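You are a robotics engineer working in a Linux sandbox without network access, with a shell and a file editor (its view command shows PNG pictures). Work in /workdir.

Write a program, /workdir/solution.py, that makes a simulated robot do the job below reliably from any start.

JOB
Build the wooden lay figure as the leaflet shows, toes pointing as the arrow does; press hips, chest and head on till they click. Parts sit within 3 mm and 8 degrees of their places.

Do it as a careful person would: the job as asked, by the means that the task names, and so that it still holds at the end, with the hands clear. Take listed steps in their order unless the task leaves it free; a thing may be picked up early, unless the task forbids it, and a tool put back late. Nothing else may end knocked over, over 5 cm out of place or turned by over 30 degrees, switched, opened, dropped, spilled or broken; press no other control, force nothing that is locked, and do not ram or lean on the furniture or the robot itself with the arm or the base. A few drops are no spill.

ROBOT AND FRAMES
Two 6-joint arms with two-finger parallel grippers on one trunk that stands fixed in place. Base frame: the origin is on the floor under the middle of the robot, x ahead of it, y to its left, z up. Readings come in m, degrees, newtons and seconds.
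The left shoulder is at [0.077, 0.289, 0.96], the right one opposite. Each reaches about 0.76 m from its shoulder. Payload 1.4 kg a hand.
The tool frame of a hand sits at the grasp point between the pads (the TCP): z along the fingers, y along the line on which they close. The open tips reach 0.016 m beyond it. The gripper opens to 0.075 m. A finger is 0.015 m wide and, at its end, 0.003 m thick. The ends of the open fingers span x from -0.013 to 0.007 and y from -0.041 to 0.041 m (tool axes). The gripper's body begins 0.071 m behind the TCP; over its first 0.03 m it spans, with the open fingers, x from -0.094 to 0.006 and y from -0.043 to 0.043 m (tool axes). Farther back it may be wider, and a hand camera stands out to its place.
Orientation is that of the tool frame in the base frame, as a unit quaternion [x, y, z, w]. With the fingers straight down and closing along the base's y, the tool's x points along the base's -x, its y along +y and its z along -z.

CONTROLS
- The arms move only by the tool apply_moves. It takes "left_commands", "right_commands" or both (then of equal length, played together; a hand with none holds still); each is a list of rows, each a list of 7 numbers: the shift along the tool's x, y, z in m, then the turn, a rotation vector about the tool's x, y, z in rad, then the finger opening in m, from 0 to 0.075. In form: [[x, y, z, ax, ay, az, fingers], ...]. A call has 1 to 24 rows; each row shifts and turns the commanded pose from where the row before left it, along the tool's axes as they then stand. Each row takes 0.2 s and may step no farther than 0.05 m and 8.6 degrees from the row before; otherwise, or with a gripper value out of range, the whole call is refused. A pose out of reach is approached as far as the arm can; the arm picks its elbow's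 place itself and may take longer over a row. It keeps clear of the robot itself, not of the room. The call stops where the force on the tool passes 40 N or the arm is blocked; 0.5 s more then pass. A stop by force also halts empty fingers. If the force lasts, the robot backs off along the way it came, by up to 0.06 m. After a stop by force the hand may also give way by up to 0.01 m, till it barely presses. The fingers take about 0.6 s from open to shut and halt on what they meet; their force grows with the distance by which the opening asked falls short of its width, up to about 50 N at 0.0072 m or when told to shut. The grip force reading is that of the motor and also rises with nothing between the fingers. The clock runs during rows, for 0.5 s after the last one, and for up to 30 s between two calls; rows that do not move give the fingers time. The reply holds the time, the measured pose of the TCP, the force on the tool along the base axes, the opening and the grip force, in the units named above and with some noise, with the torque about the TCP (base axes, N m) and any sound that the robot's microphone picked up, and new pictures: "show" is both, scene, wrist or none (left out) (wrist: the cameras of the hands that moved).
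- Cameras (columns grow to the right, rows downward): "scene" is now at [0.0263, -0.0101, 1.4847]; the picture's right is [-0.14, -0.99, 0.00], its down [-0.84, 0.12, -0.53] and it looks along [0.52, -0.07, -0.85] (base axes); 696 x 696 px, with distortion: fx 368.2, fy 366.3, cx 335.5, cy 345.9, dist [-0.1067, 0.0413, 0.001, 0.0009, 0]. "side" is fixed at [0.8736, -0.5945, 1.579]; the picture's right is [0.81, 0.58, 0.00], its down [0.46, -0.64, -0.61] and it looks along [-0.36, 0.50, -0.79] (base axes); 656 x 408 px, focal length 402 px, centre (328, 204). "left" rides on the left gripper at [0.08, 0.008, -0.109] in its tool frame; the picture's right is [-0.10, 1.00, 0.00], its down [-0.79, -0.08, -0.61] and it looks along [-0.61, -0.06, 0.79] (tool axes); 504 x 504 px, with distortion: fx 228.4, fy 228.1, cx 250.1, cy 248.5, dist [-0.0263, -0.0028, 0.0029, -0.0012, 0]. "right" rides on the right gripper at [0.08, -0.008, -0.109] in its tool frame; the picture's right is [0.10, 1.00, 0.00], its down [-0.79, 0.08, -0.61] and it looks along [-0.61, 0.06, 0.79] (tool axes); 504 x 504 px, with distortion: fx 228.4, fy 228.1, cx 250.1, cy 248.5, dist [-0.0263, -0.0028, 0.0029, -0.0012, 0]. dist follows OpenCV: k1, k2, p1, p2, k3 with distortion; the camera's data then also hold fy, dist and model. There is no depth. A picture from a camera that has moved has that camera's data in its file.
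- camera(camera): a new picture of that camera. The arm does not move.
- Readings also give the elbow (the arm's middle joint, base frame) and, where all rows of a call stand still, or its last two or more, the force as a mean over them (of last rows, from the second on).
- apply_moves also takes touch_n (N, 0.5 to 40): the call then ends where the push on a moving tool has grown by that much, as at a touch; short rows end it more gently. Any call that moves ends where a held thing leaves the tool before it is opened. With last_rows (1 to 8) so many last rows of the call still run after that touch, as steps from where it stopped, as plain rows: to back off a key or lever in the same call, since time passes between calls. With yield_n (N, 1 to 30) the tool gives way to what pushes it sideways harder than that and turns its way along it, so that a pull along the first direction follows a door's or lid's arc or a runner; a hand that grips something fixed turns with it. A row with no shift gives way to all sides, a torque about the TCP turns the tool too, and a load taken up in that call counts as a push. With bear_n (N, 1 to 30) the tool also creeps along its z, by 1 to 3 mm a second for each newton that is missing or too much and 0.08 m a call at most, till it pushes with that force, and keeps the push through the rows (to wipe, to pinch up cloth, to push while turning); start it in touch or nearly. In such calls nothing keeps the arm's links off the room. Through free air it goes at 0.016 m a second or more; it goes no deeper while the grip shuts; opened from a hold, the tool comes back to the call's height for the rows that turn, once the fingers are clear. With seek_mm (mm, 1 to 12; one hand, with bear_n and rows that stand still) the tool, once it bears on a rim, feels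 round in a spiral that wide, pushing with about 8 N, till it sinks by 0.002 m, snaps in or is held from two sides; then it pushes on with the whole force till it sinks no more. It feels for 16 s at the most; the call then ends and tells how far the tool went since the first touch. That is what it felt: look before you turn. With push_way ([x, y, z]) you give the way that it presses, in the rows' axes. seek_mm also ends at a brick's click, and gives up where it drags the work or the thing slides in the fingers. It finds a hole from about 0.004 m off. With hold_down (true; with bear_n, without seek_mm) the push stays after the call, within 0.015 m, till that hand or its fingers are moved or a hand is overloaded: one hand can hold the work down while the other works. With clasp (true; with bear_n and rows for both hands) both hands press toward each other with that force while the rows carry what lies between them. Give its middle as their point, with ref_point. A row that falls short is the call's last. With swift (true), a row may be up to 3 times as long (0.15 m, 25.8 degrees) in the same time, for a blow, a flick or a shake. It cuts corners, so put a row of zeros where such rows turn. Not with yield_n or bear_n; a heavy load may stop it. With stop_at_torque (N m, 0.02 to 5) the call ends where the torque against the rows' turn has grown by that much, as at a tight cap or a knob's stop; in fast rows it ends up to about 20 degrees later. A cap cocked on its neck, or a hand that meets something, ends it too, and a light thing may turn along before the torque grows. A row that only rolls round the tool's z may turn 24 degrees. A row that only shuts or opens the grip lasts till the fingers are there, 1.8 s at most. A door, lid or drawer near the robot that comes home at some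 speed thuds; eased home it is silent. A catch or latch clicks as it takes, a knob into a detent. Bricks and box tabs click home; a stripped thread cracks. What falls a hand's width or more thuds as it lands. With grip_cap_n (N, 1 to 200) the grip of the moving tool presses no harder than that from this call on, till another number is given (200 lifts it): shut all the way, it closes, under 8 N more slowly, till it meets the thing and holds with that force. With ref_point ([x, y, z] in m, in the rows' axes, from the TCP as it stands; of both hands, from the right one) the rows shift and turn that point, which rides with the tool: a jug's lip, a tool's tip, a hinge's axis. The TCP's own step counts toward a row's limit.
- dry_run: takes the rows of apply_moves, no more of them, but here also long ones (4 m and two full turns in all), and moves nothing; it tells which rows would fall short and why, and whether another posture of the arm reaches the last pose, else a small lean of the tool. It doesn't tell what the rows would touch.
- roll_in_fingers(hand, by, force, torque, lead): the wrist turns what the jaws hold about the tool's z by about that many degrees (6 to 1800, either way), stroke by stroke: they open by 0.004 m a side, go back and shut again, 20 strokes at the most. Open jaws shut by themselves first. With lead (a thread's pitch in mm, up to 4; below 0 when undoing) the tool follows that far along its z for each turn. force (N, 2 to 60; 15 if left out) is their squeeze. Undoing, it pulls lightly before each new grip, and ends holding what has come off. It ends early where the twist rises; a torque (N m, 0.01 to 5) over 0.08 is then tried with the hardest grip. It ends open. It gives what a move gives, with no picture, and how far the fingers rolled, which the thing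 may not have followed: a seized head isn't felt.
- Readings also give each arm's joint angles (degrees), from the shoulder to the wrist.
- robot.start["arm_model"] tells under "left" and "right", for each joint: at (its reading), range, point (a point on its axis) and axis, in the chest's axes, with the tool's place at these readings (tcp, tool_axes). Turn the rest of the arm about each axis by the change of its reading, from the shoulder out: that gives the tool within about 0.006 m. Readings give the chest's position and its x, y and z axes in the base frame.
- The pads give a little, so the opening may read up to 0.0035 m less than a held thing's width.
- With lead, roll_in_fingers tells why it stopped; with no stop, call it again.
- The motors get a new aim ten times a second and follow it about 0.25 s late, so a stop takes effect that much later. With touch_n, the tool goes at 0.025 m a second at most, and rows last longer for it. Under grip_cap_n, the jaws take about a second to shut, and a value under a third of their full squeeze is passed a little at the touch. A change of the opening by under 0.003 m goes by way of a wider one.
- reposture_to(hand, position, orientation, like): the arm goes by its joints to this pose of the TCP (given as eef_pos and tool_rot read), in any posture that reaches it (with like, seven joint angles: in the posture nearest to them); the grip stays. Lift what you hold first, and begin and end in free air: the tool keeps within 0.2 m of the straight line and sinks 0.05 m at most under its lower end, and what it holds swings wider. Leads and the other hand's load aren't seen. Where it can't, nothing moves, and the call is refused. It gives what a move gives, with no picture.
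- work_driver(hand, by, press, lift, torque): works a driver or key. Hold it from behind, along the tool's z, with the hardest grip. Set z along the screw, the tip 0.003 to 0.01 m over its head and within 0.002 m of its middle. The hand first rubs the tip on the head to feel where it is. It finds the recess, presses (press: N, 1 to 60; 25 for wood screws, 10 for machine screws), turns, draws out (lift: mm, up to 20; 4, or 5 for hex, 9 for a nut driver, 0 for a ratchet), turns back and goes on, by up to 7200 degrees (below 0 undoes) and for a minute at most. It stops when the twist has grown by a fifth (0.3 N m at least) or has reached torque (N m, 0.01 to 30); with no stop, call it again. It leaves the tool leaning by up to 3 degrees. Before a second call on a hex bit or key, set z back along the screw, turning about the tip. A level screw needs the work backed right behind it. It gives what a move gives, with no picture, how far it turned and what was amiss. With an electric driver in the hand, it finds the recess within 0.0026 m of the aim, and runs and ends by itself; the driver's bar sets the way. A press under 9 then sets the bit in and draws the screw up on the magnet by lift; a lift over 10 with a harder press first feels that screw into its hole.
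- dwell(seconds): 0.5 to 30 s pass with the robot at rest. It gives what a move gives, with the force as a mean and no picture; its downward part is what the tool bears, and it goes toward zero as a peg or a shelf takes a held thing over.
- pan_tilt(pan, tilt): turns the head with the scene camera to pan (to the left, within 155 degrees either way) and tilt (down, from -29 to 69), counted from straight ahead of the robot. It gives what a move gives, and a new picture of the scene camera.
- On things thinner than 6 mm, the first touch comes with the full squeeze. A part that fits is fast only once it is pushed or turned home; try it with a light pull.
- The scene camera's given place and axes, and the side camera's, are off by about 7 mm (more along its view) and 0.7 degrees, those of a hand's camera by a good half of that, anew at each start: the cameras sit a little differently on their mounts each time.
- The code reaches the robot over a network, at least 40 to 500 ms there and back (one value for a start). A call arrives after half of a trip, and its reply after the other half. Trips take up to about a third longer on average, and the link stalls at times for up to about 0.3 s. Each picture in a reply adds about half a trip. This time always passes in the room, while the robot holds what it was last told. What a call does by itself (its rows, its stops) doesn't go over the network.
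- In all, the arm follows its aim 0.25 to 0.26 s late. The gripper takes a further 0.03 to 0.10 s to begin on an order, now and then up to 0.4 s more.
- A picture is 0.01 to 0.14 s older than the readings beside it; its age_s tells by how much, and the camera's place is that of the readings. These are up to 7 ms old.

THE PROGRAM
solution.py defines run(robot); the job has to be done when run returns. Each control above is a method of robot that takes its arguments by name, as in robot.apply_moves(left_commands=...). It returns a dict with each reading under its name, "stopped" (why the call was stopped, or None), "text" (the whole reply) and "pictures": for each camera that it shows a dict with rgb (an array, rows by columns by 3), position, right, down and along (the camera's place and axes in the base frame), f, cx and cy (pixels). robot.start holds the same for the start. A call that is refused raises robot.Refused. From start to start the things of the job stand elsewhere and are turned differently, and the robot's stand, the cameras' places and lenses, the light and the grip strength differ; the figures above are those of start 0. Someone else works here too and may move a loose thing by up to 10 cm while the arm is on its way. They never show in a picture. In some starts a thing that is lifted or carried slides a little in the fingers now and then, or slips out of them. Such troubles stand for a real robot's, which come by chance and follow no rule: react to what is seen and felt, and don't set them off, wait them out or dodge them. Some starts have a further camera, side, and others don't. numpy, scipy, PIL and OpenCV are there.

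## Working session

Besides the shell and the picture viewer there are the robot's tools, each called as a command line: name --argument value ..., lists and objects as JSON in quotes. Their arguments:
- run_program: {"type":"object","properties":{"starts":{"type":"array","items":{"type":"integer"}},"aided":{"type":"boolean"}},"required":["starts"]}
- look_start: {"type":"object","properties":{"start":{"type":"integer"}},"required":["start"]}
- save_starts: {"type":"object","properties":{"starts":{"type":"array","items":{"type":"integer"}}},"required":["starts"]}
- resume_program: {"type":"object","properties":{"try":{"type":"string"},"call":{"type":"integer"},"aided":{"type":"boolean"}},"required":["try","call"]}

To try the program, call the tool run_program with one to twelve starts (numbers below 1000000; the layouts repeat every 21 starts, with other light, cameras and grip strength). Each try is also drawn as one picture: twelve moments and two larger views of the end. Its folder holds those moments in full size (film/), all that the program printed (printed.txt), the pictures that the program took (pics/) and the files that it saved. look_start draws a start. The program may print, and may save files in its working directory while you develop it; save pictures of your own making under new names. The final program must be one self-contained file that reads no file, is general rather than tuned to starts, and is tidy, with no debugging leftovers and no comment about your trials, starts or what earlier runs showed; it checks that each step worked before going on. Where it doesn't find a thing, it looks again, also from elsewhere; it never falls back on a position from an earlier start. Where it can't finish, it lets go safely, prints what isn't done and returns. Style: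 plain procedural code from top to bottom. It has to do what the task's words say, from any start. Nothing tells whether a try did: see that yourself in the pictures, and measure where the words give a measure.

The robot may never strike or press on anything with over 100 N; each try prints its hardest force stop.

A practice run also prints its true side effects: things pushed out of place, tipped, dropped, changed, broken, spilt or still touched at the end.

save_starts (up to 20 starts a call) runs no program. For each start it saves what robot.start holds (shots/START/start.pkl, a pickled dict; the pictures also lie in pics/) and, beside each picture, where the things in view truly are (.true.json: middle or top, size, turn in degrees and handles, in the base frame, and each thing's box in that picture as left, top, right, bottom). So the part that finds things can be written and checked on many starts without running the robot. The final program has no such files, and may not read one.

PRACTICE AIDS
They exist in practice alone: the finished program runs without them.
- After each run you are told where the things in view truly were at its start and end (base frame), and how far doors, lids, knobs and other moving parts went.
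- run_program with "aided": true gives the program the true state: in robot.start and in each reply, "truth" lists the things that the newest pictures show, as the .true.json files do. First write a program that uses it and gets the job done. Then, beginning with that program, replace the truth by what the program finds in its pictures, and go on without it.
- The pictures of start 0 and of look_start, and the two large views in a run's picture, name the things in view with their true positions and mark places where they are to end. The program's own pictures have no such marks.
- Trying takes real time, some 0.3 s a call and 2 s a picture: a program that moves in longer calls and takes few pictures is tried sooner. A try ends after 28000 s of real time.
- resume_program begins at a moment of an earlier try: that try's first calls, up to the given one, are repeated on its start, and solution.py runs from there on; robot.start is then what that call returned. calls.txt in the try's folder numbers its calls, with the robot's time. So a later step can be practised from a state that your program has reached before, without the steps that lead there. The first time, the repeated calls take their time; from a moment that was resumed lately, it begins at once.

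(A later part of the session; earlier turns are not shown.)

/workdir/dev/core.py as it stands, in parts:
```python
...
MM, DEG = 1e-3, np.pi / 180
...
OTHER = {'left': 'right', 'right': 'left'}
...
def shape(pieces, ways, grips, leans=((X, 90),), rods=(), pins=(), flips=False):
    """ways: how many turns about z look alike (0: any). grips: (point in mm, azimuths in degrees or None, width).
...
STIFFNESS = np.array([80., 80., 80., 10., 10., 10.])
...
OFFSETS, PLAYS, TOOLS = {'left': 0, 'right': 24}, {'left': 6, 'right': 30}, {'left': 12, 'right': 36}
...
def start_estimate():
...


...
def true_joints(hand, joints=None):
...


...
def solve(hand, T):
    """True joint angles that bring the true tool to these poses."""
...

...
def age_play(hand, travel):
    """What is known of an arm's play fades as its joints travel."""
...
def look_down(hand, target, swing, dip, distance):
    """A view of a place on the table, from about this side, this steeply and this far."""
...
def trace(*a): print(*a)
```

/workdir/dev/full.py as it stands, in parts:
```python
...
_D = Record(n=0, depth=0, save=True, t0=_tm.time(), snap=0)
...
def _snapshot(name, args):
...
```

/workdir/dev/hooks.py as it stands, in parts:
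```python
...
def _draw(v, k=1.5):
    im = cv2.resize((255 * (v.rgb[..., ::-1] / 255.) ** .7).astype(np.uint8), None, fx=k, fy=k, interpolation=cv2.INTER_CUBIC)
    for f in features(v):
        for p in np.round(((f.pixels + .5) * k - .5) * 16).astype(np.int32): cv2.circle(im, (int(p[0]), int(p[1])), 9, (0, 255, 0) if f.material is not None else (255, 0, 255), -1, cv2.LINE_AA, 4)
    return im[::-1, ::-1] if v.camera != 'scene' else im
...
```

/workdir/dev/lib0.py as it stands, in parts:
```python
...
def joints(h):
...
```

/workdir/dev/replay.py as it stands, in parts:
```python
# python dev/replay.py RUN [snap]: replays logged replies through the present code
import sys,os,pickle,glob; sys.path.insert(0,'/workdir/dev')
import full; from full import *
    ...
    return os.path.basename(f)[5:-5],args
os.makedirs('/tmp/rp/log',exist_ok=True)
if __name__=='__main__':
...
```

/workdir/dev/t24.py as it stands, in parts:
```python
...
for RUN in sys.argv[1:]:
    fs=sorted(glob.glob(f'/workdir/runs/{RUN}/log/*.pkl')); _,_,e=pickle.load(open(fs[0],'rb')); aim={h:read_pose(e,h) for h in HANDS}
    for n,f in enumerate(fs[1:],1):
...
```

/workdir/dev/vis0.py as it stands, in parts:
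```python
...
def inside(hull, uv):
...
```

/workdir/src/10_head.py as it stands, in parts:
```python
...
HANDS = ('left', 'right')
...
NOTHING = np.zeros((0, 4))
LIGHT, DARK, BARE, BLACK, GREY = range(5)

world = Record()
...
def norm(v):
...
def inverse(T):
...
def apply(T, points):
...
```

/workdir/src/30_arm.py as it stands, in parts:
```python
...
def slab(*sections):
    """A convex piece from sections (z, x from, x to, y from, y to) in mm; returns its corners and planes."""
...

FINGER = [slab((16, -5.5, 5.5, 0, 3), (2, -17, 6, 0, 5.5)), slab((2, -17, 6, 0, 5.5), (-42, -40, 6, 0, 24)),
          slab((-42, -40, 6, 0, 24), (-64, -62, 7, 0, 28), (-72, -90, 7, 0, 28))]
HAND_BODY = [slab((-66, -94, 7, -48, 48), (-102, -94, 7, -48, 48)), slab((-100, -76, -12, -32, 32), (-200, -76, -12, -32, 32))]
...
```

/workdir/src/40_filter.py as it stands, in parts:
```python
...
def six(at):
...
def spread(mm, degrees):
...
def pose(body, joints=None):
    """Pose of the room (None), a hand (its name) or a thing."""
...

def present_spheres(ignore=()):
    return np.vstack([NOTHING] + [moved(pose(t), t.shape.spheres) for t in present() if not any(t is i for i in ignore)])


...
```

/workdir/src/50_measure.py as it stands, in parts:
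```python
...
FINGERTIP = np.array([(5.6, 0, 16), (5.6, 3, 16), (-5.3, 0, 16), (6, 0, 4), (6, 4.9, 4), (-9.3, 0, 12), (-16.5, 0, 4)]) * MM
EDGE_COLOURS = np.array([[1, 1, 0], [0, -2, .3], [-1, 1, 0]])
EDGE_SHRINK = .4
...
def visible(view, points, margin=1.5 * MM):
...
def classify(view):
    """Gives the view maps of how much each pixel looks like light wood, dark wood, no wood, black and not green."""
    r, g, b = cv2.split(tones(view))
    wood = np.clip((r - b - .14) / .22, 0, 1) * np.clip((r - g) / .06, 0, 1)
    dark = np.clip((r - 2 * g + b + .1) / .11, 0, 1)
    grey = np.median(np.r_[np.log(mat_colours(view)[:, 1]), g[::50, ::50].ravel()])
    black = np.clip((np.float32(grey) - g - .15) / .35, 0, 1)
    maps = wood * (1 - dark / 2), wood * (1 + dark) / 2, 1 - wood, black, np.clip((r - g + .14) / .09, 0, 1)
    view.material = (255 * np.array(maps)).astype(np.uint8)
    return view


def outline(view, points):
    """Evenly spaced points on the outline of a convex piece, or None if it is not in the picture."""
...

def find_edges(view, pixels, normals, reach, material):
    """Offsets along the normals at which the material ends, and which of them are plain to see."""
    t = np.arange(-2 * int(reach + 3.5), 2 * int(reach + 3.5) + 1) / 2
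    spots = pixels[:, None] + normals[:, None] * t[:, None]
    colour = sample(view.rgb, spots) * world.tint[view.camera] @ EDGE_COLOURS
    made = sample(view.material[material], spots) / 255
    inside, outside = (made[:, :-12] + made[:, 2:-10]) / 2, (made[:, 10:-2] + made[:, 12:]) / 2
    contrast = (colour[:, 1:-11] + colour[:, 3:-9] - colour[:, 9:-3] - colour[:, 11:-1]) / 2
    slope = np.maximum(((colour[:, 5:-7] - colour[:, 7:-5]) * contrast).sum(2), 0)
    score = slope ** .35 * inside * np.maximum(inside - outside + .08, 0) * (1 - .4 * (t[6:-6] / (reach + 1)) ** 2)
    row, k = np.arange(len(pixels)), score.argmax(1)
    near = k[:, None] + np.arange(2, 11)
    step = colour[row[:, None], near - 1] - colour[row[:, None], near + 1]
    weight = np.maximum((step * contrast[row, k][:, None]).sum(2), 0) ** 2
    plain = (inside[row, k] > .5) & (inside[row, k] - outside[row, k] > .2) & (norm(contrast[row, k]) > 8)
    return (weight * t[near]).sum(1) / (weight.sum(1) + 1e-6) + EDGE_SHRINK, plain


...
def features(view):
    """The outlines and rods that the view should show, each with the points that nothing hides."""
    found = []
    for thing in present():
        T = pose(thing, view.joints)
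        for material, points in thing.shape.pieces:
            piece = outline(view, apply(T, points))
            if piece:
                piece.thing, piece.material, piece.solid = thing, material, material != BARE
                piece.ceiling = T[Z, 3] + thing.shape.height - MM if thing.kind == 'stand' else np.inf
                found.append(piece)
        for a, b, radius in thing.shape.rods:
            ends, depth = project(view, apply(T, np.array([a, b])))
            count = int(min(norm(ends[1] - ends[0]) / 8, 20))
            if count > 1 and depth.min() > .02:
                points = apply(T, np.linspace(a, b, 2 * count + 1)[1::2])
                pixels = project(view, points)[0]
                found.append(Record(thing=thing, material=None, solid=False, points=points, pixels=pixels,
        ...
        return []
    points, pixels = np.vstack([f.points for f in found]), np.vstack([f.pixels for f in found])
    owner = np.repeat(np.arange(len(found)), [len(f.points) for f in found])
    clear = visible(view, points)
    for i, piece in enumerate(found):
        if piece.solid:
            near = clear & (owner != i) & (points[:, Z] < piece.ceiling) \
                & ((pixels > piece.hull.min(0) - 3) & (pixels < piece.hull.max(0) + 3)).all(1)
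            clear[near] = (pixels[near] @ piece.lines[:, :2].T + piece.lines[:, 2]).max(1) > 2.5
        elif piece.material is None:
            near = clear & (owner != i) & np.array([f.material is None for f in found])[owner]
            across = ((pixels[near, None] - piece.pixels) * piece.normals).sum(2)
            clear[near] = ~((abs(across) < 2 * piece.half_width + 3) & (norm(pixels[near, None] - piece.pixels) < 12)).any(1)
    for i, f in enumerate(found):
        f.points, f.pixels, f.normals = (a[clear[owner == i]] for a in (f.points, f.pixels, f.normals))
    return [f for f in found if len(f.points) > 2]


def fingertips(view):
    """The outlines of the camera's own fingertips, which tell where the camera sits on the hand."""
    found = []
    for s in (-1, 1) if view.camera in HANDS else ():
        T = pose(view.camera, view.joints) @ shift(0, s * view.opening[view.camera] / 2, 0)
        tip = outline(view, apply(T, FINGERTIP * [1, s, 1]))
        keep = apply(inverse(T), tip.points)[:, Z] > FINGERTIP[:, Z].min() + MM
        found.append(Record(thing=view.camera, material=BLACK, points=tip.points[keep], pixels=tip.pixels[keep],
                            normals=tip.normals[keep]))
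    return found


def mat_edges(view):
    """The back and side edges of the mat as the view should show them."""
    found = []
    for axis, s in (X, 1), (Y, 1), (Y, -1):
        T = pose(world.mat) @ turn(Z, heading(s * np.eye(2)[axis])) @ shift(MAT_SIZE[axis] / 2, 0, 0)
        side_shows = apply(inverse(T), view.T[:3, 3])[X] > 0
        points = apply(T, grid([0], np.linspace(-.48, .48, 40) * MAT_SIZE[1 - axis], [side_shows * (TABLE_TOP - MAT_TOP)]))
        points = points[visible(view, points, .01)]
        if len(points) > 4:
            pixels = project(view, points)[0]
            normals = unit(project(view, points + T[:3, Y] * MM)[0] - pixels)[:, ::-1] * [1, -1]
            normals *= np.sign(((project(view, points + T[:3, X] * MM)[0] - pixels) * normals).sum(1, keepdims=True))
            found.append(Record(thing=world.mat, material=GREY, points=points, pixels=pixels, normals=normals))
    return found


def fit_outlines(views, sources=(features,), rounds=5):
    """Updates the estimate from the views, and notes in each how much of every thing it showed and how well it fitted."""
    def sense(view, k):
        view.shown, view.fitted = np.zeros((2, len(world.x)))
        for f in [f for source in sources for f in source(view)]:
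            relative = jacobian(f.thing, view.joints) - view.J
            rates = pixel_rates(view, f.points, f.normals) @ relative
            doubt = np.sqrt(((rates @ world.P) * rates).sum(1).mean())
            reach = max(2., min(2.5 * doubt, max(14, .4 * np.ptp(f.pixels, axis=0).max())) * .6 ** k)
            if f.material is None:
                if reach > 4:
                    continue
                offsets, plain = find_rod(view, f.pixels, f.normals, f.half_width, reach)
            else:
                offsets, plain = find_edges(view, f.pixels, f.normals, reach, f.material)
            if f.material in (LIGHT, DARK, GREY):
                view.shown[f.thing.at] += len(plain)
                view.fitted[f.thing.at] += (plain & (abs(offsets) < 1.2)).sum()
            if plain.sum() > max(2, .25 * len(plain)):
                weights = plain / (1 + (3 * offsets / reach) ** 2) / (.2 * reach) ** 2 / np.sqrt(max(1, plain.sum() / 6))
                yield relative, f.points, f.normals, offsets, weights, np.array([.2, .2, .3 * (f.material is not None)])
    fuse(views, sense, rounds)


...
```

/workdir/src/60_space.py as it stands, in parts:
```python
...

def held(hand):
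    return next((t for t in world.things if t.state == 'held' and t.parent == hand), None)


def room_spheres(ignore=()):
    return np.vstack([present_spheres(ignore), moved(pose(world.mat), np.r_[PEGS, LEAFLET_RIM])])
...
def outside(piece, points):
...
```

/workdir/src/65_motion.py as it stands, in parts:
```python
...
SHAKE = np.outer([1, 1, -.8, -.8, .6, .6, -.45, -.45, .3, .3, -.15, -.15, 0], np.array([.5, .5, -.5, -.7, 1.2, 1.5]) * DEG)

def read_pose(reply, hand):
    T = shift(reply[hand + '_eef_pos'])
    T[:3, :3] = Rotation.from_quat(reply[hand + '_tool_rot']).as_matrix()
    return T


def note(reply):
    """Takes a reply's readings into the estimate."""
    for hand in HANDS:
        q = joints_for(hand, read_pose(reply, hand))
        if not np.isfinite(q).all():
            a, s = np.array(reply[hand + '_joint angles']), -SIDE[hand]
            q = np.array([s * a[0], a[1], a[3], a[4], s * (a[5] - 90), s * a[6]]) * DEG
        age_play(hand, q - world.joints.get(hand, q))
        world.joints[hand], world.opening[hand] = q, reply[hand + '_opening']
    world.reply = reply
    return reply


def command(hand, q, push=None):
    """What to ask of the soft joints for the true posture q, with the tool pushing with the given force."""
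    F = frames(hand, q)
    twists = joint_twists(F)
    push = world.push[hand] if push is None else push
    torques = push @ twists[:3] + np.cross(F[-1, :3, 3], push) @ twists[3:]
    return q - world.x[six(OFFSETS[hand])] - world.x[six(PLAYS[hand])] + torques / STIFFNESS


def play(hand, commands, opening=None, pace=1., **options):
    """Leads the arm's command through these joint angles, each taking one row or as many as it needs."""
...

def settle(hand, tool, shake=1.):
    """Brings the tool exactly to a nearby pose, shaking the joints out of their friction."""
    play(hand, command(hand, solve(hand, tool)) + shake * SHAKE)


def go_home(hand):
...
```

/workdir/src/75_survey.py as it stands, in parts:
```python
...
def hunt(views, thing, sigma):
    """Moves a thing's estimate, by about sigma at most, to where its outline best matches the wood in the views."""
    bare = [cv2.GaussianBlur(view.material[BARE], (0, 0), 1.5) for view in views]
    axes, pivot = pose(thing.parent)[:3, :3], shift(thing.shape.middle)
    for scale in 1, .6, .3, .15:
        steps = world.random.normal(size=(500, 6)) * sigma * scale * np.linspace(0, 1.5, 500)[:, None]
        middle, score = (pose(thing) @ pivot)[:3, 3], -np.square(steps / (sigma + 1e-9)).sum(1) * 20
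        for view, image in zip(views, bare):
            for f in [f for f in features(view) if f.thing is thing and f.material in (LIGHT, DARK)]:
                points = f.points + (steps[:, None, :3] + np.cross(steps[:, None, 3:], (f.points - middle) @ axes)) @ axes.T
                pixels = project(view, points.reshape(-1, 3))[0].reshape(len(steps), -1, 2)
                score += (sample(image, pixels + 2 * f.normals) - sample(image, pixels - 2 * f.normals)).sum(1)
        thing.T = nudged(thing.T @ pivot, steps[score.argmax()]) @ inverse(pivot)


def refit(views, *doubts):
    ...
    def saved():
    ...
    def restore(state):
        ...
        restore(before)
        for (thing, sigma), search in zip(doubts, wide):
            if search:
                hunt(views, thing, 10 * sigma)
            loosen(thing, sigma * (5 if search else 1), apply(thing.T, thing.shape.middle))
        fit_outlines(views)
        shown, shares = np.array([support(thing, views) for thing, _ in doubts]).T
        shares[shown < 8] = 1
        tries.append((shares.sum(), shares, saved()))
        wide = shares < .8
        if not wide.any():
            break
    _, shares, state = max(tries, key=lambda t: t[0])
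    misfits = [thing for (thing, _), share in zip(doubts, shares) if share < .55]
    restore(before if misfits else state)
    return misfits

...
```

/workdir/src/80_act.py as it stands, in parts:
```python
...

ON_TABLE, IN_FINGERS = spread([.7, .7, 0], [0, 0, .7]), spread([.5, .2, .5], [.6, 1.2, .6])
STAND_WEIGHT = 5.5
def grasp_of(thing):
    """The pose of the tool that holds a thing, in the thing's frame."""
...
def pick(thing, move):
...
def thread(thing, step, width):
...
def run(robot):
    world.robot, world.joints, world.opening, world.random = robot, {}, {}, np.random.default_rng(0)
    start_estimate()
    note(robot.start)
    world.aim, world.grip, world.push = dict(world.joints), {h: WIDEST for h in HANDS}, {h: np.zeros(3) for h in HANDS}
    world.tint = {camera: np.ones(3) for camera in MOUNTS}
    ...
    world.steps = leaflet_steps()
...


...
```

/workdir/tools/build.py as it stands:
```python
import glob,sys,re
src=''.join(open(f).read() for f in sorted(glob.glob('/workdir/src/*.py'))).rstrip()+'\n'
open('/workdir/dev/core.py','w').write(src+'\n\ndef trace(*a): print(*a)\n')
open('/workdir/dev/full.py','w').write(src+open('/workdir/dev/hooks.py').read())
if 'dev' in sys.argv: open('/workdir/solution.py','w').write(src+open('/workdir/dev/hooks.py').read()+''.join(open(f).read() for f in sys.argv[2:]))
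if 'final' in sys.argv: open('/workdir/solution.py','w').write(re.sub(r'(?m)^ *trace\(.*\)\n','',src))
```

```bash
cd /workdir && cp -r src /tmp/src_v1 && python - <<'E'
import re
def sub(f,a,b):
    s=open(f).read(); assert s.count(a)==1,(f,a,s.count(a)); open(f,'w').write(s.replace(a,b))
sub('src/10_head.py','LIGHT, DARK, BARE, BLACK, GREY = range(5)','LIGHT, DARK, BARE, BLACK, GREY, SOMBRE = range(6)')
sub('src/30_arm.py','''slab((2, -17, 6, 0, 5.5), (-42, -40, 6, 0, 24)),
          slab((-42, -40, 6, 0, 24), (-64, -62, 7, 0, 28), (-72, -90, 7, 0, 28))]''','''slab((2, -17, 6, 0, 5.5), (-42, -53, 6, 0, 24)),
          slab((-42, -53, 6, 0, 24), (-64, -76, 7, 0, 28), (-72, -90, 7, 0, 28))]''')
f='src/50_measure.py'
sub(f,'''light wood, dark wood, no wood, black and not green."""''','''each of the materials."""''')
sub(f,'''    maps = wood * (1 - dark / 2), wood * (1 + dark) / 2, 1 - wood, black, np.clip((r - g + .14) / .09, 0, 1)
    view.material = (255 * np.array(maps)).astype(np.uint8)''','''    maps = [wood * (1 - dark / 2), wood * (1 + dark) / 2, 1 - wood, black, np.clip((r - g + .14) / .09, 0, 1)]
    view.material = (255 * np.array(maps + [np.maximum(wood * dark, black)])).astype(np.uint8)''')
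sub(f,'''def find_edges(view''','''def beyond(piece, pixels):
    """How many pixels outside an outline these pixels lie."""
    return (pixels @ piece.lines[:, :2].T + piece.lines[:, 2]).max(1)


def find_edges(view''')
sub(f,'''    plain = (inside[row, k] > .5) & (inside[row, k] - outside[row, k] > .2) & (norm(contrast[row, k]) > 8)
''','''    stark = norm(contrast[row, k]) > .4 * np.maximum(norm(colour[row, k + 2]), norm(colour[row, k + 10]))
    plain = (inside[row, k] > .5) & ((inside[row, k] - outside[row, k] > .2) | stark) & (norm(contrast[row, k]) > 8)
''')
sub(f,'''                piece.thing, piece.material, piece.solid = thing, material, material != BARE
''','''                piece.thing, piece.solid = thing, material != BARE
                piece.material = SOMBRE if material == DARK and thing.state == 'held' and thing.kind != 'stand' else material
''')
sub(f,'''(pixels[near] @ piece.lines[:, :2].T + piece.lines[:, 2]).max(1) > 2.5''','''beyond(piece, pixels[near]) > 2.5''')
s=open(f).read(); a=s.index('def fingertips'); b=s.index('def mat_edges')
s=s[:a]+'''def fingertips(view):
    """The outlines of the camera's own fingertips if they are empty, and of the other hand's if they hold something."""
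    found = []
    for hand in [h for h in HANDS if view.camera in HANDS and (h == view.camera) != bool(held(h))]:
        thing, tool = held(hand), pose(hand, view.joints)
        corners, root = (FINGER_SIDE, -.02) if thing else (FINGERTIP, .005)
        tips = [outline(view, apply(tool, (corners + [0, view.opening[hand] / 2, 0]) * [1, s, 1])) for s in (-1, 1)]
        load = thing and outline(view, apply(pose(thing, view.joints), thing.shape.points))
        for tip, twin in zip(tips, tips[::-1]) if all(tips) else ():
            keep = (apply(inverse(tool), tip.points)[:, Z] > root) & (beyond(twin, tip.pixels) > 0)
            keep &= (beyond(load, tip.pixels) > 2.5) & visible(view, tip.points, -.003) if load else True
            found.append(Record(thing=hand, material=BLACK, points=tip.points[keep], pixels=tip.pixels[keep],
                                normals=tip.normals[keep]))
    return [f for f in found if len(f.points) > 2]


'''+s[b:]
open(f,'w').write(s)
sub(f,'''EDGE_COLOURS =''','''FINGER_SIDE = np.r_[FINGER[0][0], FINGER[1][0]]
EDGE_COLOURS =''')
sub(f,'sources=(features,)','sources=(features, fingertips)')
sub(f,'if f.material in (LIGHT, DARK, GREY):','if f.material in (LIGHT, DARK, GREY, SOMBRE):')
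sub('src/60_space.py','''def held(hand):
    return next((t for t in world.things if t.state == 'held' and t.parent == hand), None)


''','')
sub('src/40_filter.py','''def present_spheres''','''def held(hand):
    return next((t for t in world.things if t.state == 'held' and t.parent == hand), None)


def present_spheres''')
sub('src/75_survey.py','f.material in (LIGHT, DARK)]','f.material in (LIGHT, DARK, SOMBRE)]')
sub('src/75_survey.py','tries.append((shares.sum(), shares, saved()))','tries.append((shares.sum() - .1 * sum(wide), shares, saved()))')
sub('src/80_act.py','spread([.5, .2, .5], [.6, 1.2, .6])','spread([.3, .15, .3], [.4, .8, .4])')
sub('dev/hooks.py','for f in features(v):','for f in features(v) + fingertips(v):')
E
python tools/build.py; cat > dev/t26.py <<'E'
import sys; sys.path.insert(0,'/workdir/dev')
from replay import *
os.chdir('/tmp/rp')
run='/workdir/runs/'+sys.argv[1]; name,args=restore(run,sys.argv[2]); thing,move=args
snaps=[f for f in sorted(glob.glob(run+'/log/*thread.snap')) if os.path.basename(f)[:4]>sys.argv[2][:4]]; w,a=pickle.load(open(snaps[0],'rb'))
step=world.steps[[id(s) for s in w['steps']].index(id(a[1]))]
c0=full.confirm
def cf(*a):
    try: c0(*a)
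    except Setback as e: print(e)
    if thing.state=='held': print('       in hand',apply(inverse(full.grasp_of(thing)),thing.shape.middle)*1e3,np.sqrt(np.diag(world.P)[six(thing.at)])/spread(1,1))
full.confirm=cf
full.pick(thing,move); full.thread(thing,step,move.width)
E
python dev/t26.py 010_start4 0166_pick; python dev/t26.py 010_start15 0148_pick 2>&1 | tail -50
```

```text
[ 166    344s cpu   1] pick knee@[0.581, 0.121, 0.739] lean0 left cost 3.0 tilt 49
[ 169    352s cpu   1]     fit l knee 27/1.00
[ 171    355s cpu   1]     fit l knee 33/0.94
[ 175    362s cpu   2]     fit l knee 18/1.00 open 15.1
[ 175    362s cpu   2] thread knee@[0.583, 0.122, 0.762] lean3  
[ 176    366s cpu   2]   SETBACK the right arm did not arrive
[ 148    330s cpu   1] pick knee@[0.481, 0.038, 0.739] lean0 left cost 3.0 tilt 30
[ 151    340s cpu   2]     fit l knee 19/0.74
[ 153    342s cpu   2]     fit l knee 22/0.00
[ 157    350s cpu   3]     fit l knee 24/0.17 open 15.8
[ 157    350s cpu   3] thread knee@[0.476, 0.04, 0.761] lean0  
[ 158    354s cpu   3]   SETBACK the right arm did not arrive
Traceback (most recent call last):
  File "/workdir/dev/t26.py", line 13, in <module>
    full.pick(thing,move); full.thread(thing,step,move.width)
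                           ~~~~~~~~~~~^^^^^^^^^^^^^^^^^^^^^^^
  File "/workdir/dev/full.py", line 1577, in g
    try: return f(*a, **k)
                ~^^^^^^^^^
  File "/workdir/dev/full.py", line 1465, in thread
    travel(watcher, viewpoint(watcher, tip[:3, 3], lambda d, r: 12 * r - 6 * abs(d @ across) + 2 * abs(d[:, Z] + .3), spheres,
    ~~~~~~^^^^^^^^^^^^^^^^^^^^^^^^^^^^^^^^^^^^^^^^^^^^^^^^^^^^^^^^^^^^^^^^^^^^^^^^^^^^^^^^^^^^^^^^^^^^^^^^^^^^^^^^^^^^^^^^^^^^
  File "/workdir/dev/full.py", line 1079, in travel
    raise Setback(f'the {hand} arm did not arrive')
full.Setback: the right arm did not arriveTraceback (most recent call last):
  File "/workdir/dev/t26.py", line 13, in <module>
    full.pick(thing,move); full.thread(thing,step,move.width)
                           ~~~~~~~~~~~^^^^^^^^^^^^^^^^^^^^^^^
  File "/workdir/dev/full.py", line 1577, in g
    try: return f(*a, **k)
                ~^^^^^^^^^
  File "/workdir/dev/full.py", line 1465, in thread
    travel(watcher, viewpoint(watcher, tip[:3, 3], lambda d, r: 12 * r - 6 * abs(d @ across) + 2 * abs(d[:, Z] + .3), spheres,
    ~~~~~~^^^^^^^^^^^^^^^^^^^^^^^^^^^^^^^^^^^^^^^^^^^^^^^^^^^^^^^^^^^^^^^^^^^^^^^^^^^^^^^^^^^^^^^^^^^^^^^^^^^^^^^^^^^^^^^^^^^^
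                              screens, apply(tip, grid([0], [0], [-.025, -.008]))), WIDEST)
                              ^^^^^^^^^^^^^^^^^^^^^^^^^^^^^^^^^^^^^^^^^^^^^^^^^^^^^^^^^^^^^
  File "/workdir/dev/full.py", line 1079, in travel
    raise Setback(f'the {hand} arm did not arrive')
full.Setback: the right arm did not arrive
```

```bash
cd /workdir && cat >> dev/replay.py <<'E'
E
python - <<'E'
s=open('/workdir/dev/replay.py').read()
s=s.replace("os.makedirs('/tmp/rp/log'","""_tr=full.travel
def _travel(*a,**k):
    try: _tr(*a,**k)
    except Setback as e:
        if 'stopped' in str(e): raise
full.travel=_travel
os.makedirs('/tmp/rp/log'""")
open('/workdir/dev/replay.py','w').write(s)
E
python dev/t26.py 010_start4 0166_pick 2>&1 | tail -32; python tools/show.py 6 1.5 280,300,480,500 rp:171-194; cp view/a.png view/b.png; rm /tmp/rp/log/*; python dev/t26.py 010_start15 0148_pick 2>&1 | tail -62 | head -48;  python tools/show.py 6 1.5 280,300,480,500 rp:151-182
```

```text
       in hand [ 3.23 -0.08  9.41] [0.35 0.24 0.49 2.35 1.44 2.29]
[ 180    374s cpu   4]   mouth [-0.74 13.54  2.54]
[ 183    380s cpu   4]     fit l+r knee 24/0.96 stand 91/0.93 open 15.1
       in hand [ 3.4  -0.08  9.15] [0.31 0.23 0.43 2.32 1.35 2.24]
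[ 183    380s cpu   4]   mouth [ 2.01 10.26  4.4 ]
[ 185    385s cpu   5]     fit l+r knee 25/0.96 stand 91/0.92 open 15.1
       in hand [ 3.5  -0.08  8.99] [0.29 0.22 0.4  2.3  1.3  2.2 ]
[ 185    385s cpu   5]   mouth [-0.04 10.66  3.4 ]
[ 187    390s cpu   6]     fit l+r knee 25/1.00 stand 90/0.94 open 15.1
       in hand [ 3.63 -0.12  8.94] [0.28 0.21 0.38 2.29 1.27 2.19]
[ 187    390s cpu   6]   mouth [-0.26  8.16  4.16]
[ 189    394s cpu   6]     fit l+r knee 25/0.96 stand 92/0.95 open 15.1
       in hand [ 3.64 -0.13  8.93] [0.27 0.21 0.37 2.28 1.26 2.18]
[ 189    394s cpu   6]   mouth [-1.2   7.83 -4.14]
[ 194    401s cpu   8]     fit l+r knee 35/0.00 stand 111/0.93 open 27.0
the knee is not where it should be
       in hand [ 3.64 -0.13  8.93] [0.27 0.21 0.37 2.28 1.26 2.18]
[ 194    401s cpu   8]   mouth [-11.8   28.34 -45.4 ]
Traceback (most recent call last):
  File "/workdir/dev/t26.py", line 13, in <module>
    full.pick(thing,move); full.thread(thing,step,move.width)
                           ~~~~~~~~~~~^^^^^^^^^^^^^^^^^^^^^^^
  File "/workdir/dev/full.py", line 1577, in g
    try: return f(*a, **k)
                ~^^^^^^^^^
  File "/workdir/dev/full.py", line 1469, in thread
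    confirm(look(hand, watcher), (thing, IN_FINGERS), (stand, ON_TABLE))
            ~~~~^^^^^^^^^^^^^^^
  File "/workdir/dev/full.py", line 1108, in look
    return [classify(new_view(camera, reply['pictures'][camera])) for camera in cameras]
                                      ~~~~~~~~~~~~~~~~~^^^^^^^^
KeyError: 'right'
[ 148    330s cpu   1] pick knee@[0.481, 0.038, 0.739] lean0 left cost 3.0 tilt 30
[ 151    340s cpu   1]     fit l knee 19/0.74
[ 153    342s cpu   2]     fit l knee 22/0.00
[ 157    350s cpu   3]     fit l knee 24/0.17 open 15.8
[ 157    350s cpu   3] thread knee@[0.476, 0.04, 0.761] lean0  
[ 160    358s cpu   3]     fit l+r knee 24/1.00 stand 108/0.94 open 15.8
       in hand [-0.25  0.07 12.09] [0.4  0.4  0.48 2.56 2.65 2.88]
[ 160    358s cpu   3]   mouth [ 1.13 -2.75 23.11]
[ 162    364s cpu   4]     fit l+r knee 23/1.00 stand 117/0.90 open 15.7
       in hand [-0.37  0.04 12.11] [0.36 0.34 0.42 2.44 2.48 2.84]
[ 162    364s cpu   4]   mouth [-2.28 -0.17  1.62]
[ 164    369s cpu   5]     fit l+r knee 23/1.00 stand 119/0.91 open 15.7
       in hand [-0.48  0.04 12.15] [0.34 0.32 0.4  2.36 2.37 2.81]
[ 164    369s cpu   5]   mouth [-1.41 -1.54  1.14]
[ 166    375s cpu   6]     fit l+r knee 23/1.00 stand 98/0.96 open 15.7
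       in hand [-0.53  0.02 12.2 ] [0.34 0.3  0.39 2.3  2.29 2.79]
[ 166    375s cpu   6]   mouth [-0.54 -2.51 -0.44]
[ 169    381s cpu   6]     fit l+r knee 23/1.00 stand 98/0.95 open 15.7
       in hand [-0.55 -0.01 12.21] [0.33 0.29 0.39 2.26 2.23 2.76]
[ 169    381s cpu   6]   mouth [-0.68 -1.37  2.55]
[ 171    386s cpu   7]     fit l+r knee 23/1.00 stand 99/0.94 open 15.7
       in hand [-0.58 -0.   12.15] [0.32 0.28 0.38 2.23 2.14 2.74]
[ 171    386s cpu   7]   mouth [-1.27 -0.39  1.42]
[ 173    392s cpu   8]     fit l+r knee 22/1.00 stand 101/0.92 open 15.7
       in hand [-0.54 -0.01 12.16] [0.32 0.27 0.38 2.2  2.09 2.73]
[ 173    392s cpu   8]   mouth [ 0.24 -2.12  0.17]
[ 176    398s cpu   8]     fit l+r knee 22/1.00 stand 101/0.95 open 15.7
       in hand [-0.63 -0.04 12.19] [0.31 0.27 0.38 2.18 2.05 2.72]
[ 176    398s cpu   8]   mouth [ 0.33 -2.86  2.73]
[ 178    403s cpu   9]     fit l+r knee 22/1.00 stand 106/0.94 open 15.7
       in hand [-0.61 -0.05 12.17] [0.31 0.26 0.38 2.16 2.02 2.72]
[ 178    403s cpu   9]   mouth [-0.4  -2.02  2.46]
[ 180    409s cpu  10]     fit l+r knee 20/1.00 stand 107/0.92 open 15.7
       in hand [-0.6  -0.09 12.06] [0.31 0.26 0.38 2.16 2.01 2.72]
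[ 180    409s cpu  10]   mouth [-0.48 -0.78  1.67]
[ 182    414s cpu  11]     fit l+r knee 22/1.00 stand 109/0.93 open 15.7
       in hand [-0.55 -0.1  12.02] [0.31 0.26 0.37 2.12 2.   2.71]
[ 182    414s cpu  11]   mouth [ 2.91 -0.1  -0.92]
[ 185    420s cpu  11]     fit l+r knee 23/1.00 stand 109/0.92 open 15.7
       in hand [-0.57 -0.11 11.99] [0.31 0.25 0.37 2.11 1.99 2.71]
[ 185    420s cpu  11]   mouth [-0.04 -1.63  1.45]
[ 187    426s cpu  12]     fit l+r knee 22/1.00 stand 99/0.94 open 15.7
       in hand [-0.48 -0.1  11.91] [0.3  0.25 0.37 2.09 1.94 2.7 ]
[ 187    426s cpu  12]   mouth [ 1.37 -1.66  1.32]
[ 189    431s cpu  13]     fit l+r knee 22/1.00 stand 91/0.95 open 15.7
       in hand [-0.52 -0.11 11.91] [0.29 0.26 0.35 2.07 1.91 2.71]
[ 189    431s cpu  13]   mouth [0.3  0.02 0.74]
[ 191    437s cpu  13]   SETBACK the knee did not find its rod
```

View /workdir/view/b.png

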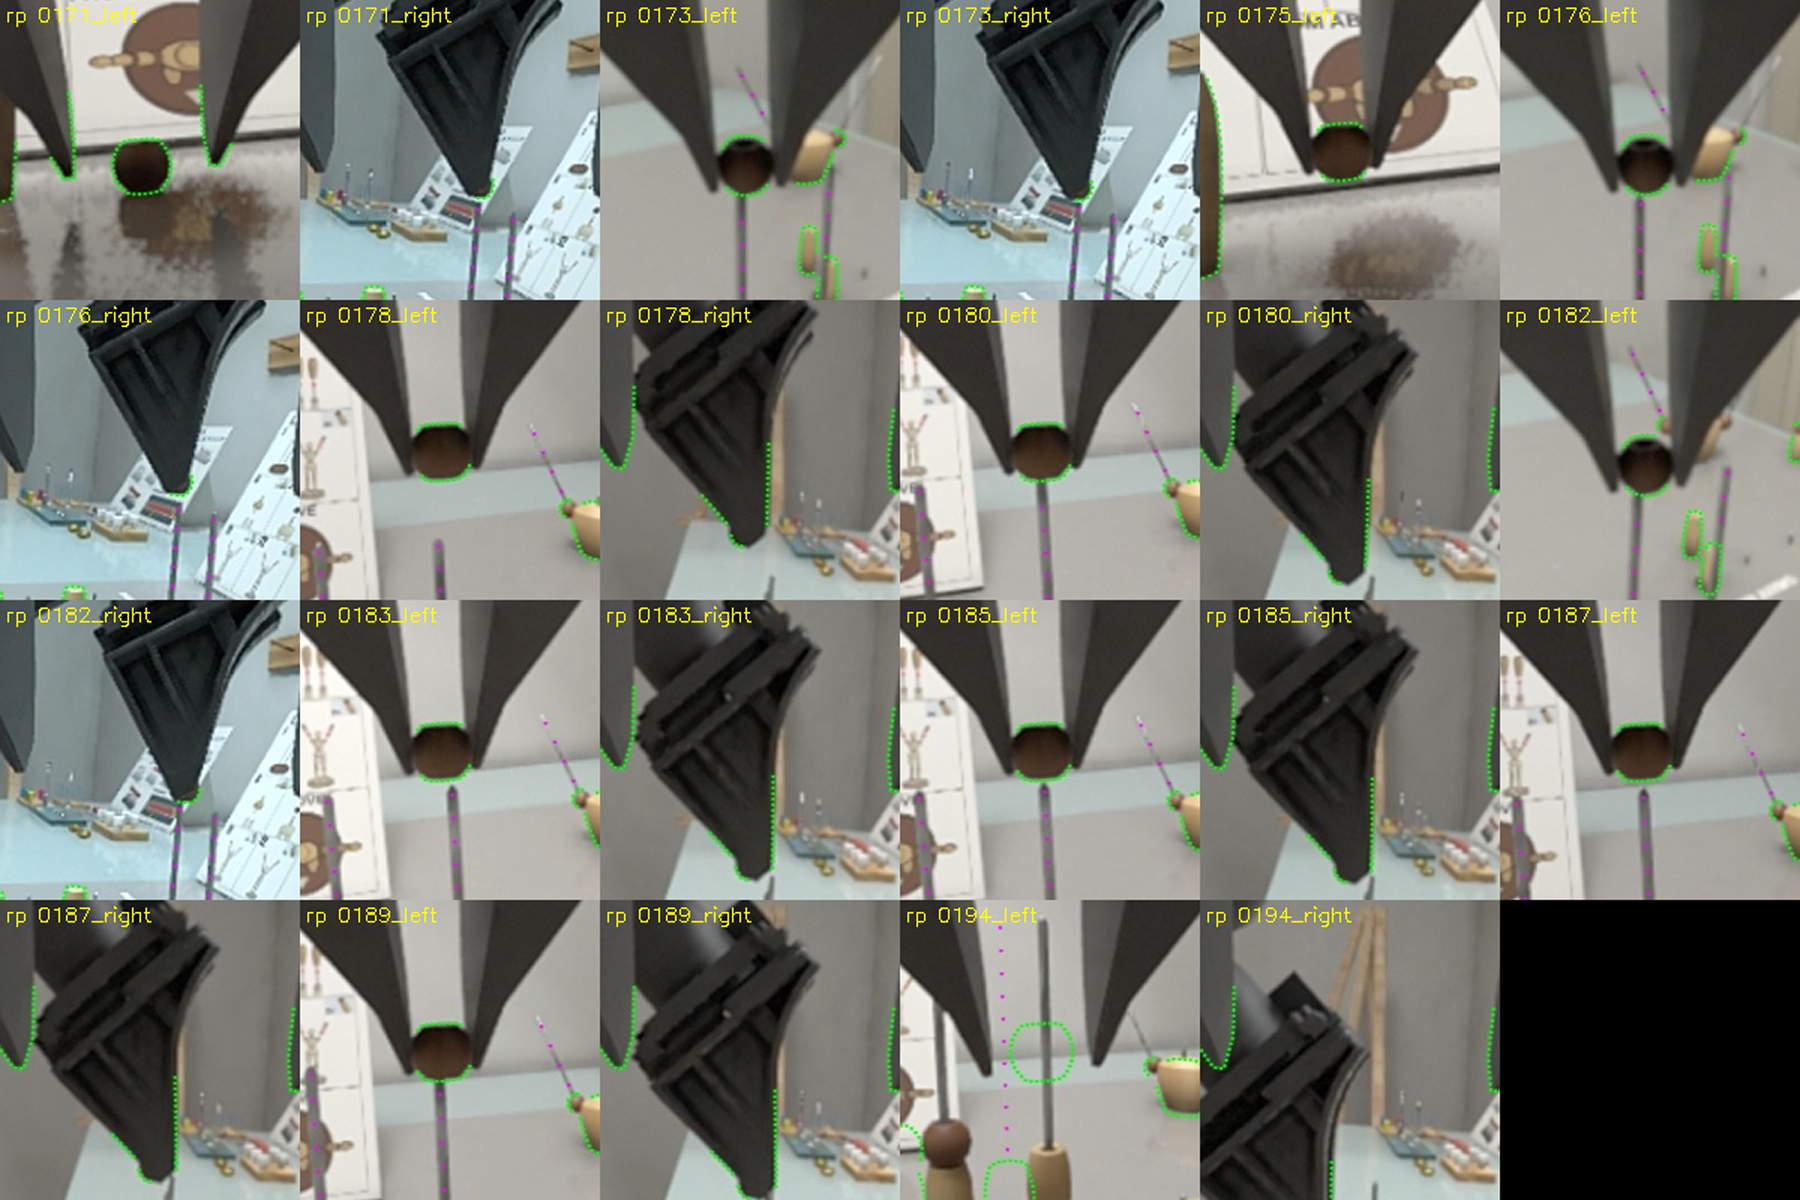

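View /workdir/view/a.png

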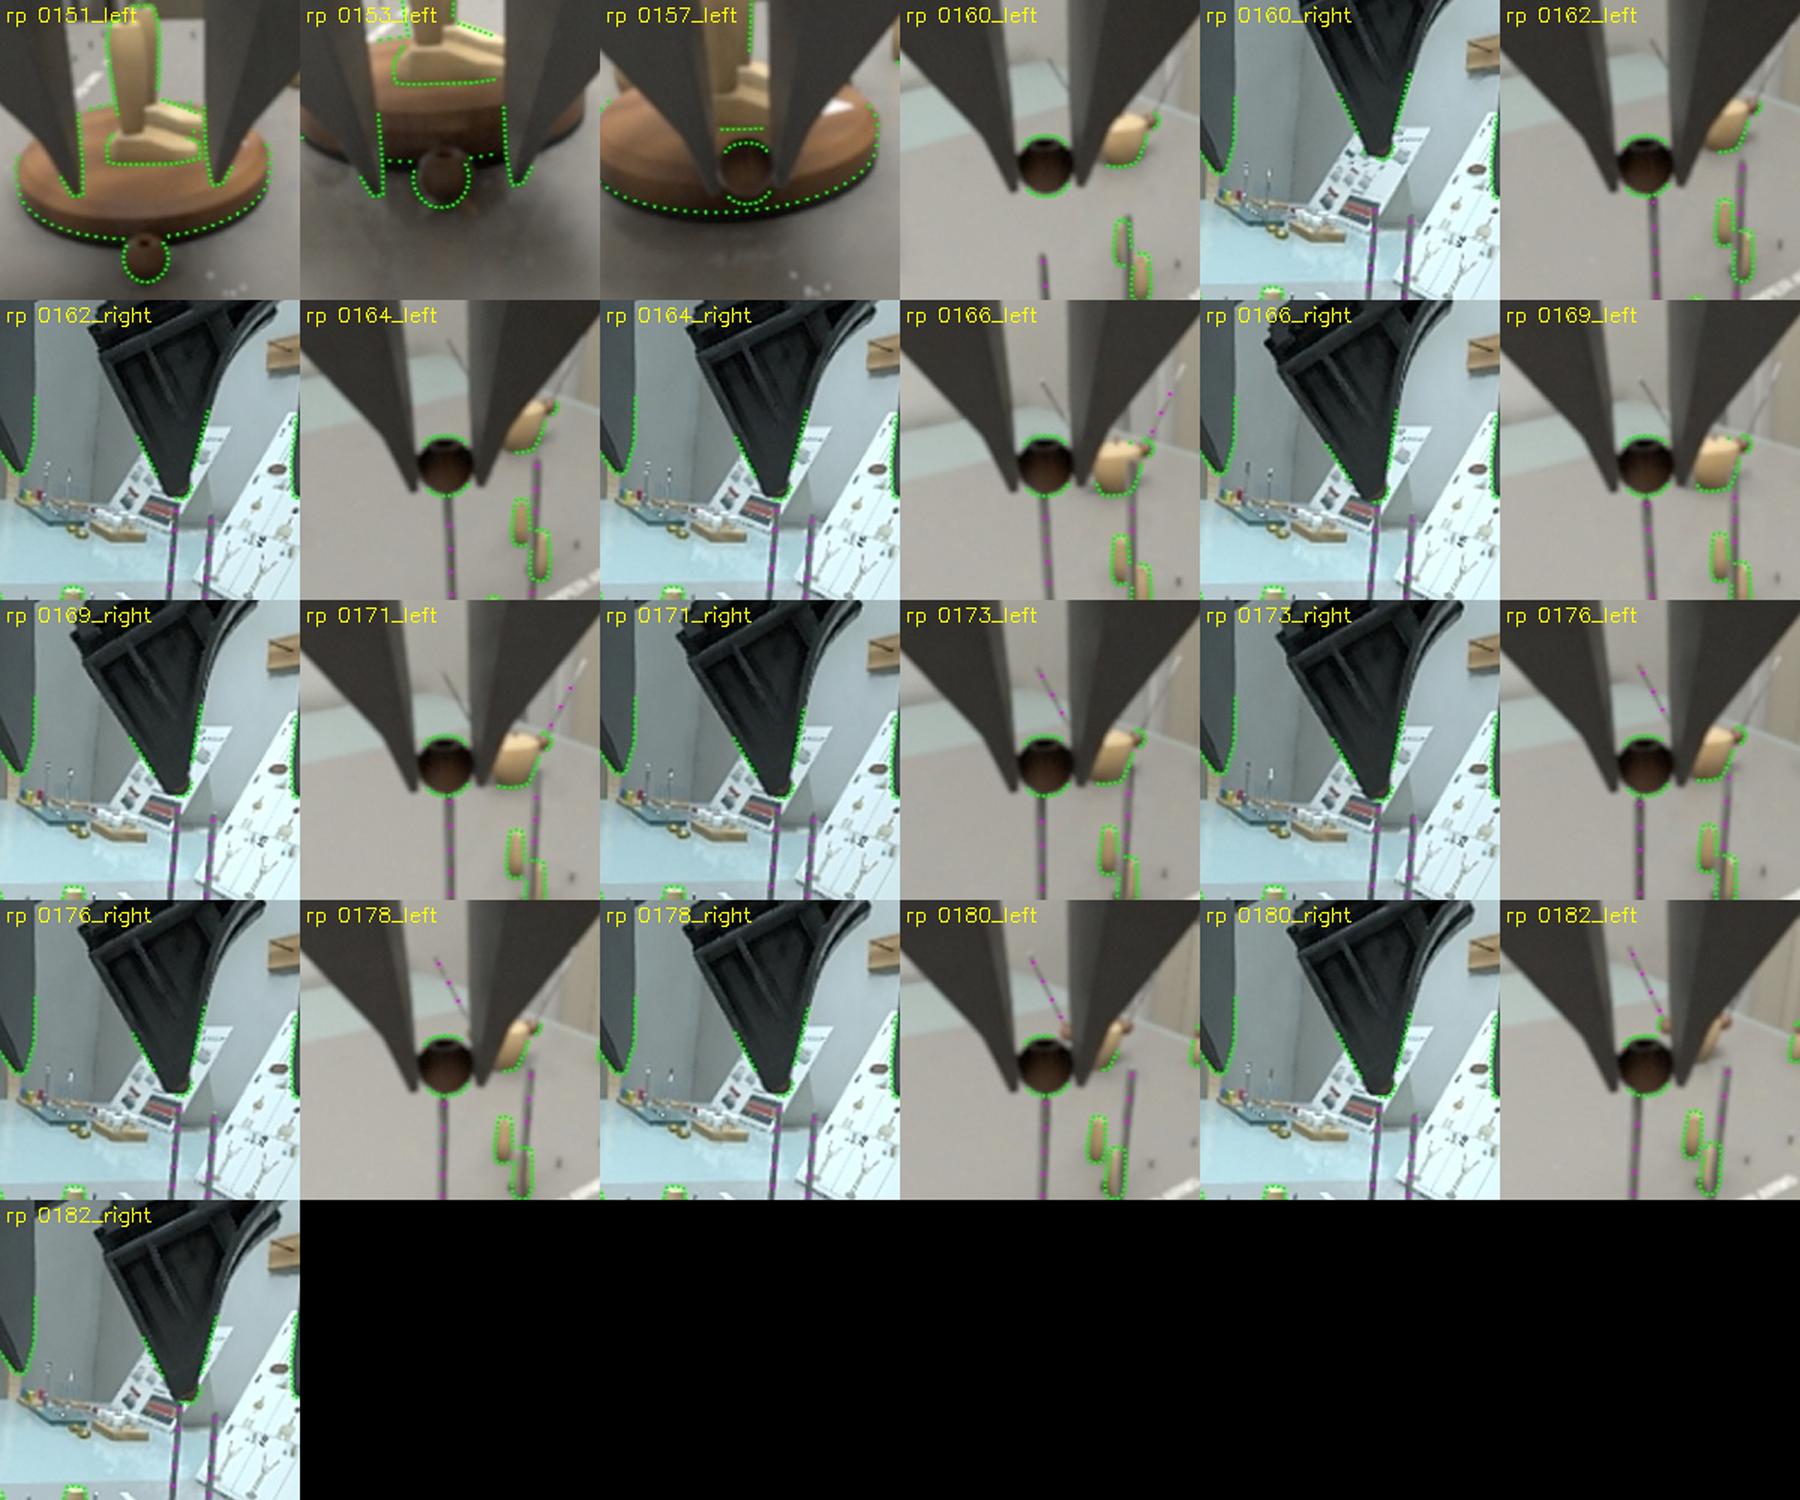

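```bash
cd /workdir && python - <<'E'
def sub(f,a,b):
    s=open(f).read(); assert s.count(a)==1,(f,a,s.count(a)); open(f,'w').write(s.replace(a,b))
f='src/65_motion.py'
sub(f,'''

def read_pose''','''USUAL_SAG = np.array([0, .2, .1, 0, 0, 0]) * DEG


def read_pose''')
sub(f,'''        age_play(hand, q - world.joints.get(hand, q))
''','''        travelled = q - world.joints.get(hand, q)
        age_play(hand, travelled)
        world.sag[hand] = USUAL_SAG + (world.sag[hand] - USUAL_SAG) * np.exp(-norm(travelled) / (40 * DEG))
''')
sub(f,'''    world.reply = reply
''','''    world.clicked |= any('snap' in row or 'click' in row for row in reply['text'].splitlines() if row.startswith('heard'))
    world.reply = reply
''')
sub(f,"world.x[six(PLAYS[hand])] + torques / STIFFNESS","world.x[six(PLAYS[hand])] - world.sag[hand] + torques / STIFFNESS")
sub(f,'''def settle(hand, tool, shake=1.):
    """Brings the tool exactly to a nearby pose, shaking the joints out of their friction."""
    play(hand, command(hand, solve(hand, tool)) + shake * SHAKE)
''','''def settle(hand, tool):
    """Brings the tool exactly to a nearby pose, shaking the joints out of their friction and making up for their sag."""
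    goal = solve(hand, tool)
    for shakes in SHAKE, SHAKE[4:], SHAKE[4:], SHAKE[4:]:
        play(hand, command(hand, goal) + shakes)
        miss = pose(hand)[:3, 3] - tool[:3, 3]
        world.sag[hand] = np.clip(world.sag[hand] + .6 * (true_joints(hand) - goal), -1.5 * DEG, 1.5 * DEG)
        trace('    settle', miss * 1e3)
        if norm(miss * [1, 1, .65]) < 1.1 * MM:
            break
''')
sub('src/80_act.py',"    start_estimate()\n","    world.sag, world.clicked = {h: USUAL_SAG for h in HANDS}, False\n    start_estimate()\n")
E
cat > dev/collect.py <<'E'
def place_stand():
    TT=[(t['name'],np.array(t['centre'])) for t in world.robot.start['truth']]; views=[]
    for name,c in sorted(TT,key=lambda a:a[1][1]):
        if name in('figure stand','wooden thigh','wooden shin'): continue
        hand='left' if c[1]>.03 else 'right'; go_home(OTHER[hand])
        for swing,dip in((-35,70),(35,40)):
            try: views.append((name,c,look_down(hand,c,swing*DEG,dip*DEG,.18),_D.n))
            except Setback as e: trace(e)
    _snapshot('end',[(n,c,k) for n,c,_,k in views])
def build(): pass
E
python tools/build.py dev dev/collect.py; python - <<'E'
import pickle
n,k,e=pickle.load(open('/workdir/runs/010_start4/log/0270.pkl','rb')); print([k for k in e]); print(pickle.load(open('/workdir/runs/010_start4/log/0000.pkl','rb'))[2].get('text','NO')[:300])
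E
```

```text
['stopped', 'text', 'time', 'left_eef_pos', 'left_tool_rot', 'left_contact_force', 'left_mean force', 'left_ft_torque', 'left_opening', 'left_finger_force', 'left_joint angles', 'left_elbow', 'right_eef_pos', 'right_tool_rot', 'right_contact_force', 'right_mean force', 'right_ft_torque', 'right_opening', 'right_finger_force', 'right_joint angles', 'right_elbow', "right joints allow a turn about the tool's z of", 'chest position', 'chest axes', 'head pan, tilt', 'heard', 'truth', 'pictures']
time: 0.0
left_eef_pos: [0.2651, 0.4592, 0.9616]
left_tool_rot: [0.0, 1.0, 0.005, -0.001]
left_contact_force: [-0.4, 0.4, -0.2]
left_ft_torque: [0.01, -0.01, 0.01]
left_opening: 0.0748
left_finger_force: 0.1
left_joint angles: [-32.2, 5.1, 0.0, 103.4, 71.2, 90.6, -32.2]
left_elbow: [0.0964, 0.3228, 
```

```bash
cd /workdir && python - <<'E'
import pickle
n,k,e=pickle.load(open('/workdir/runs/010_start4/log/0270.pkl','rb')); print(repr(e['heard']), e['right_mean force'])
f='src/65_motion.py'; s=open(f).read()
s=s.replace("""any('snap' in row or 'click' in row for row in reply['text'].splitlines() if row.startswith('heard'))""","""any(sound in str(reply.get('heard')) for sound in ('snap', 'click'))""")
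open(f,'w').write(s)
E
python tools/build.py dev dev/collect.py
```

```text
'snap' [0.74, 1.01, 4.52]
```

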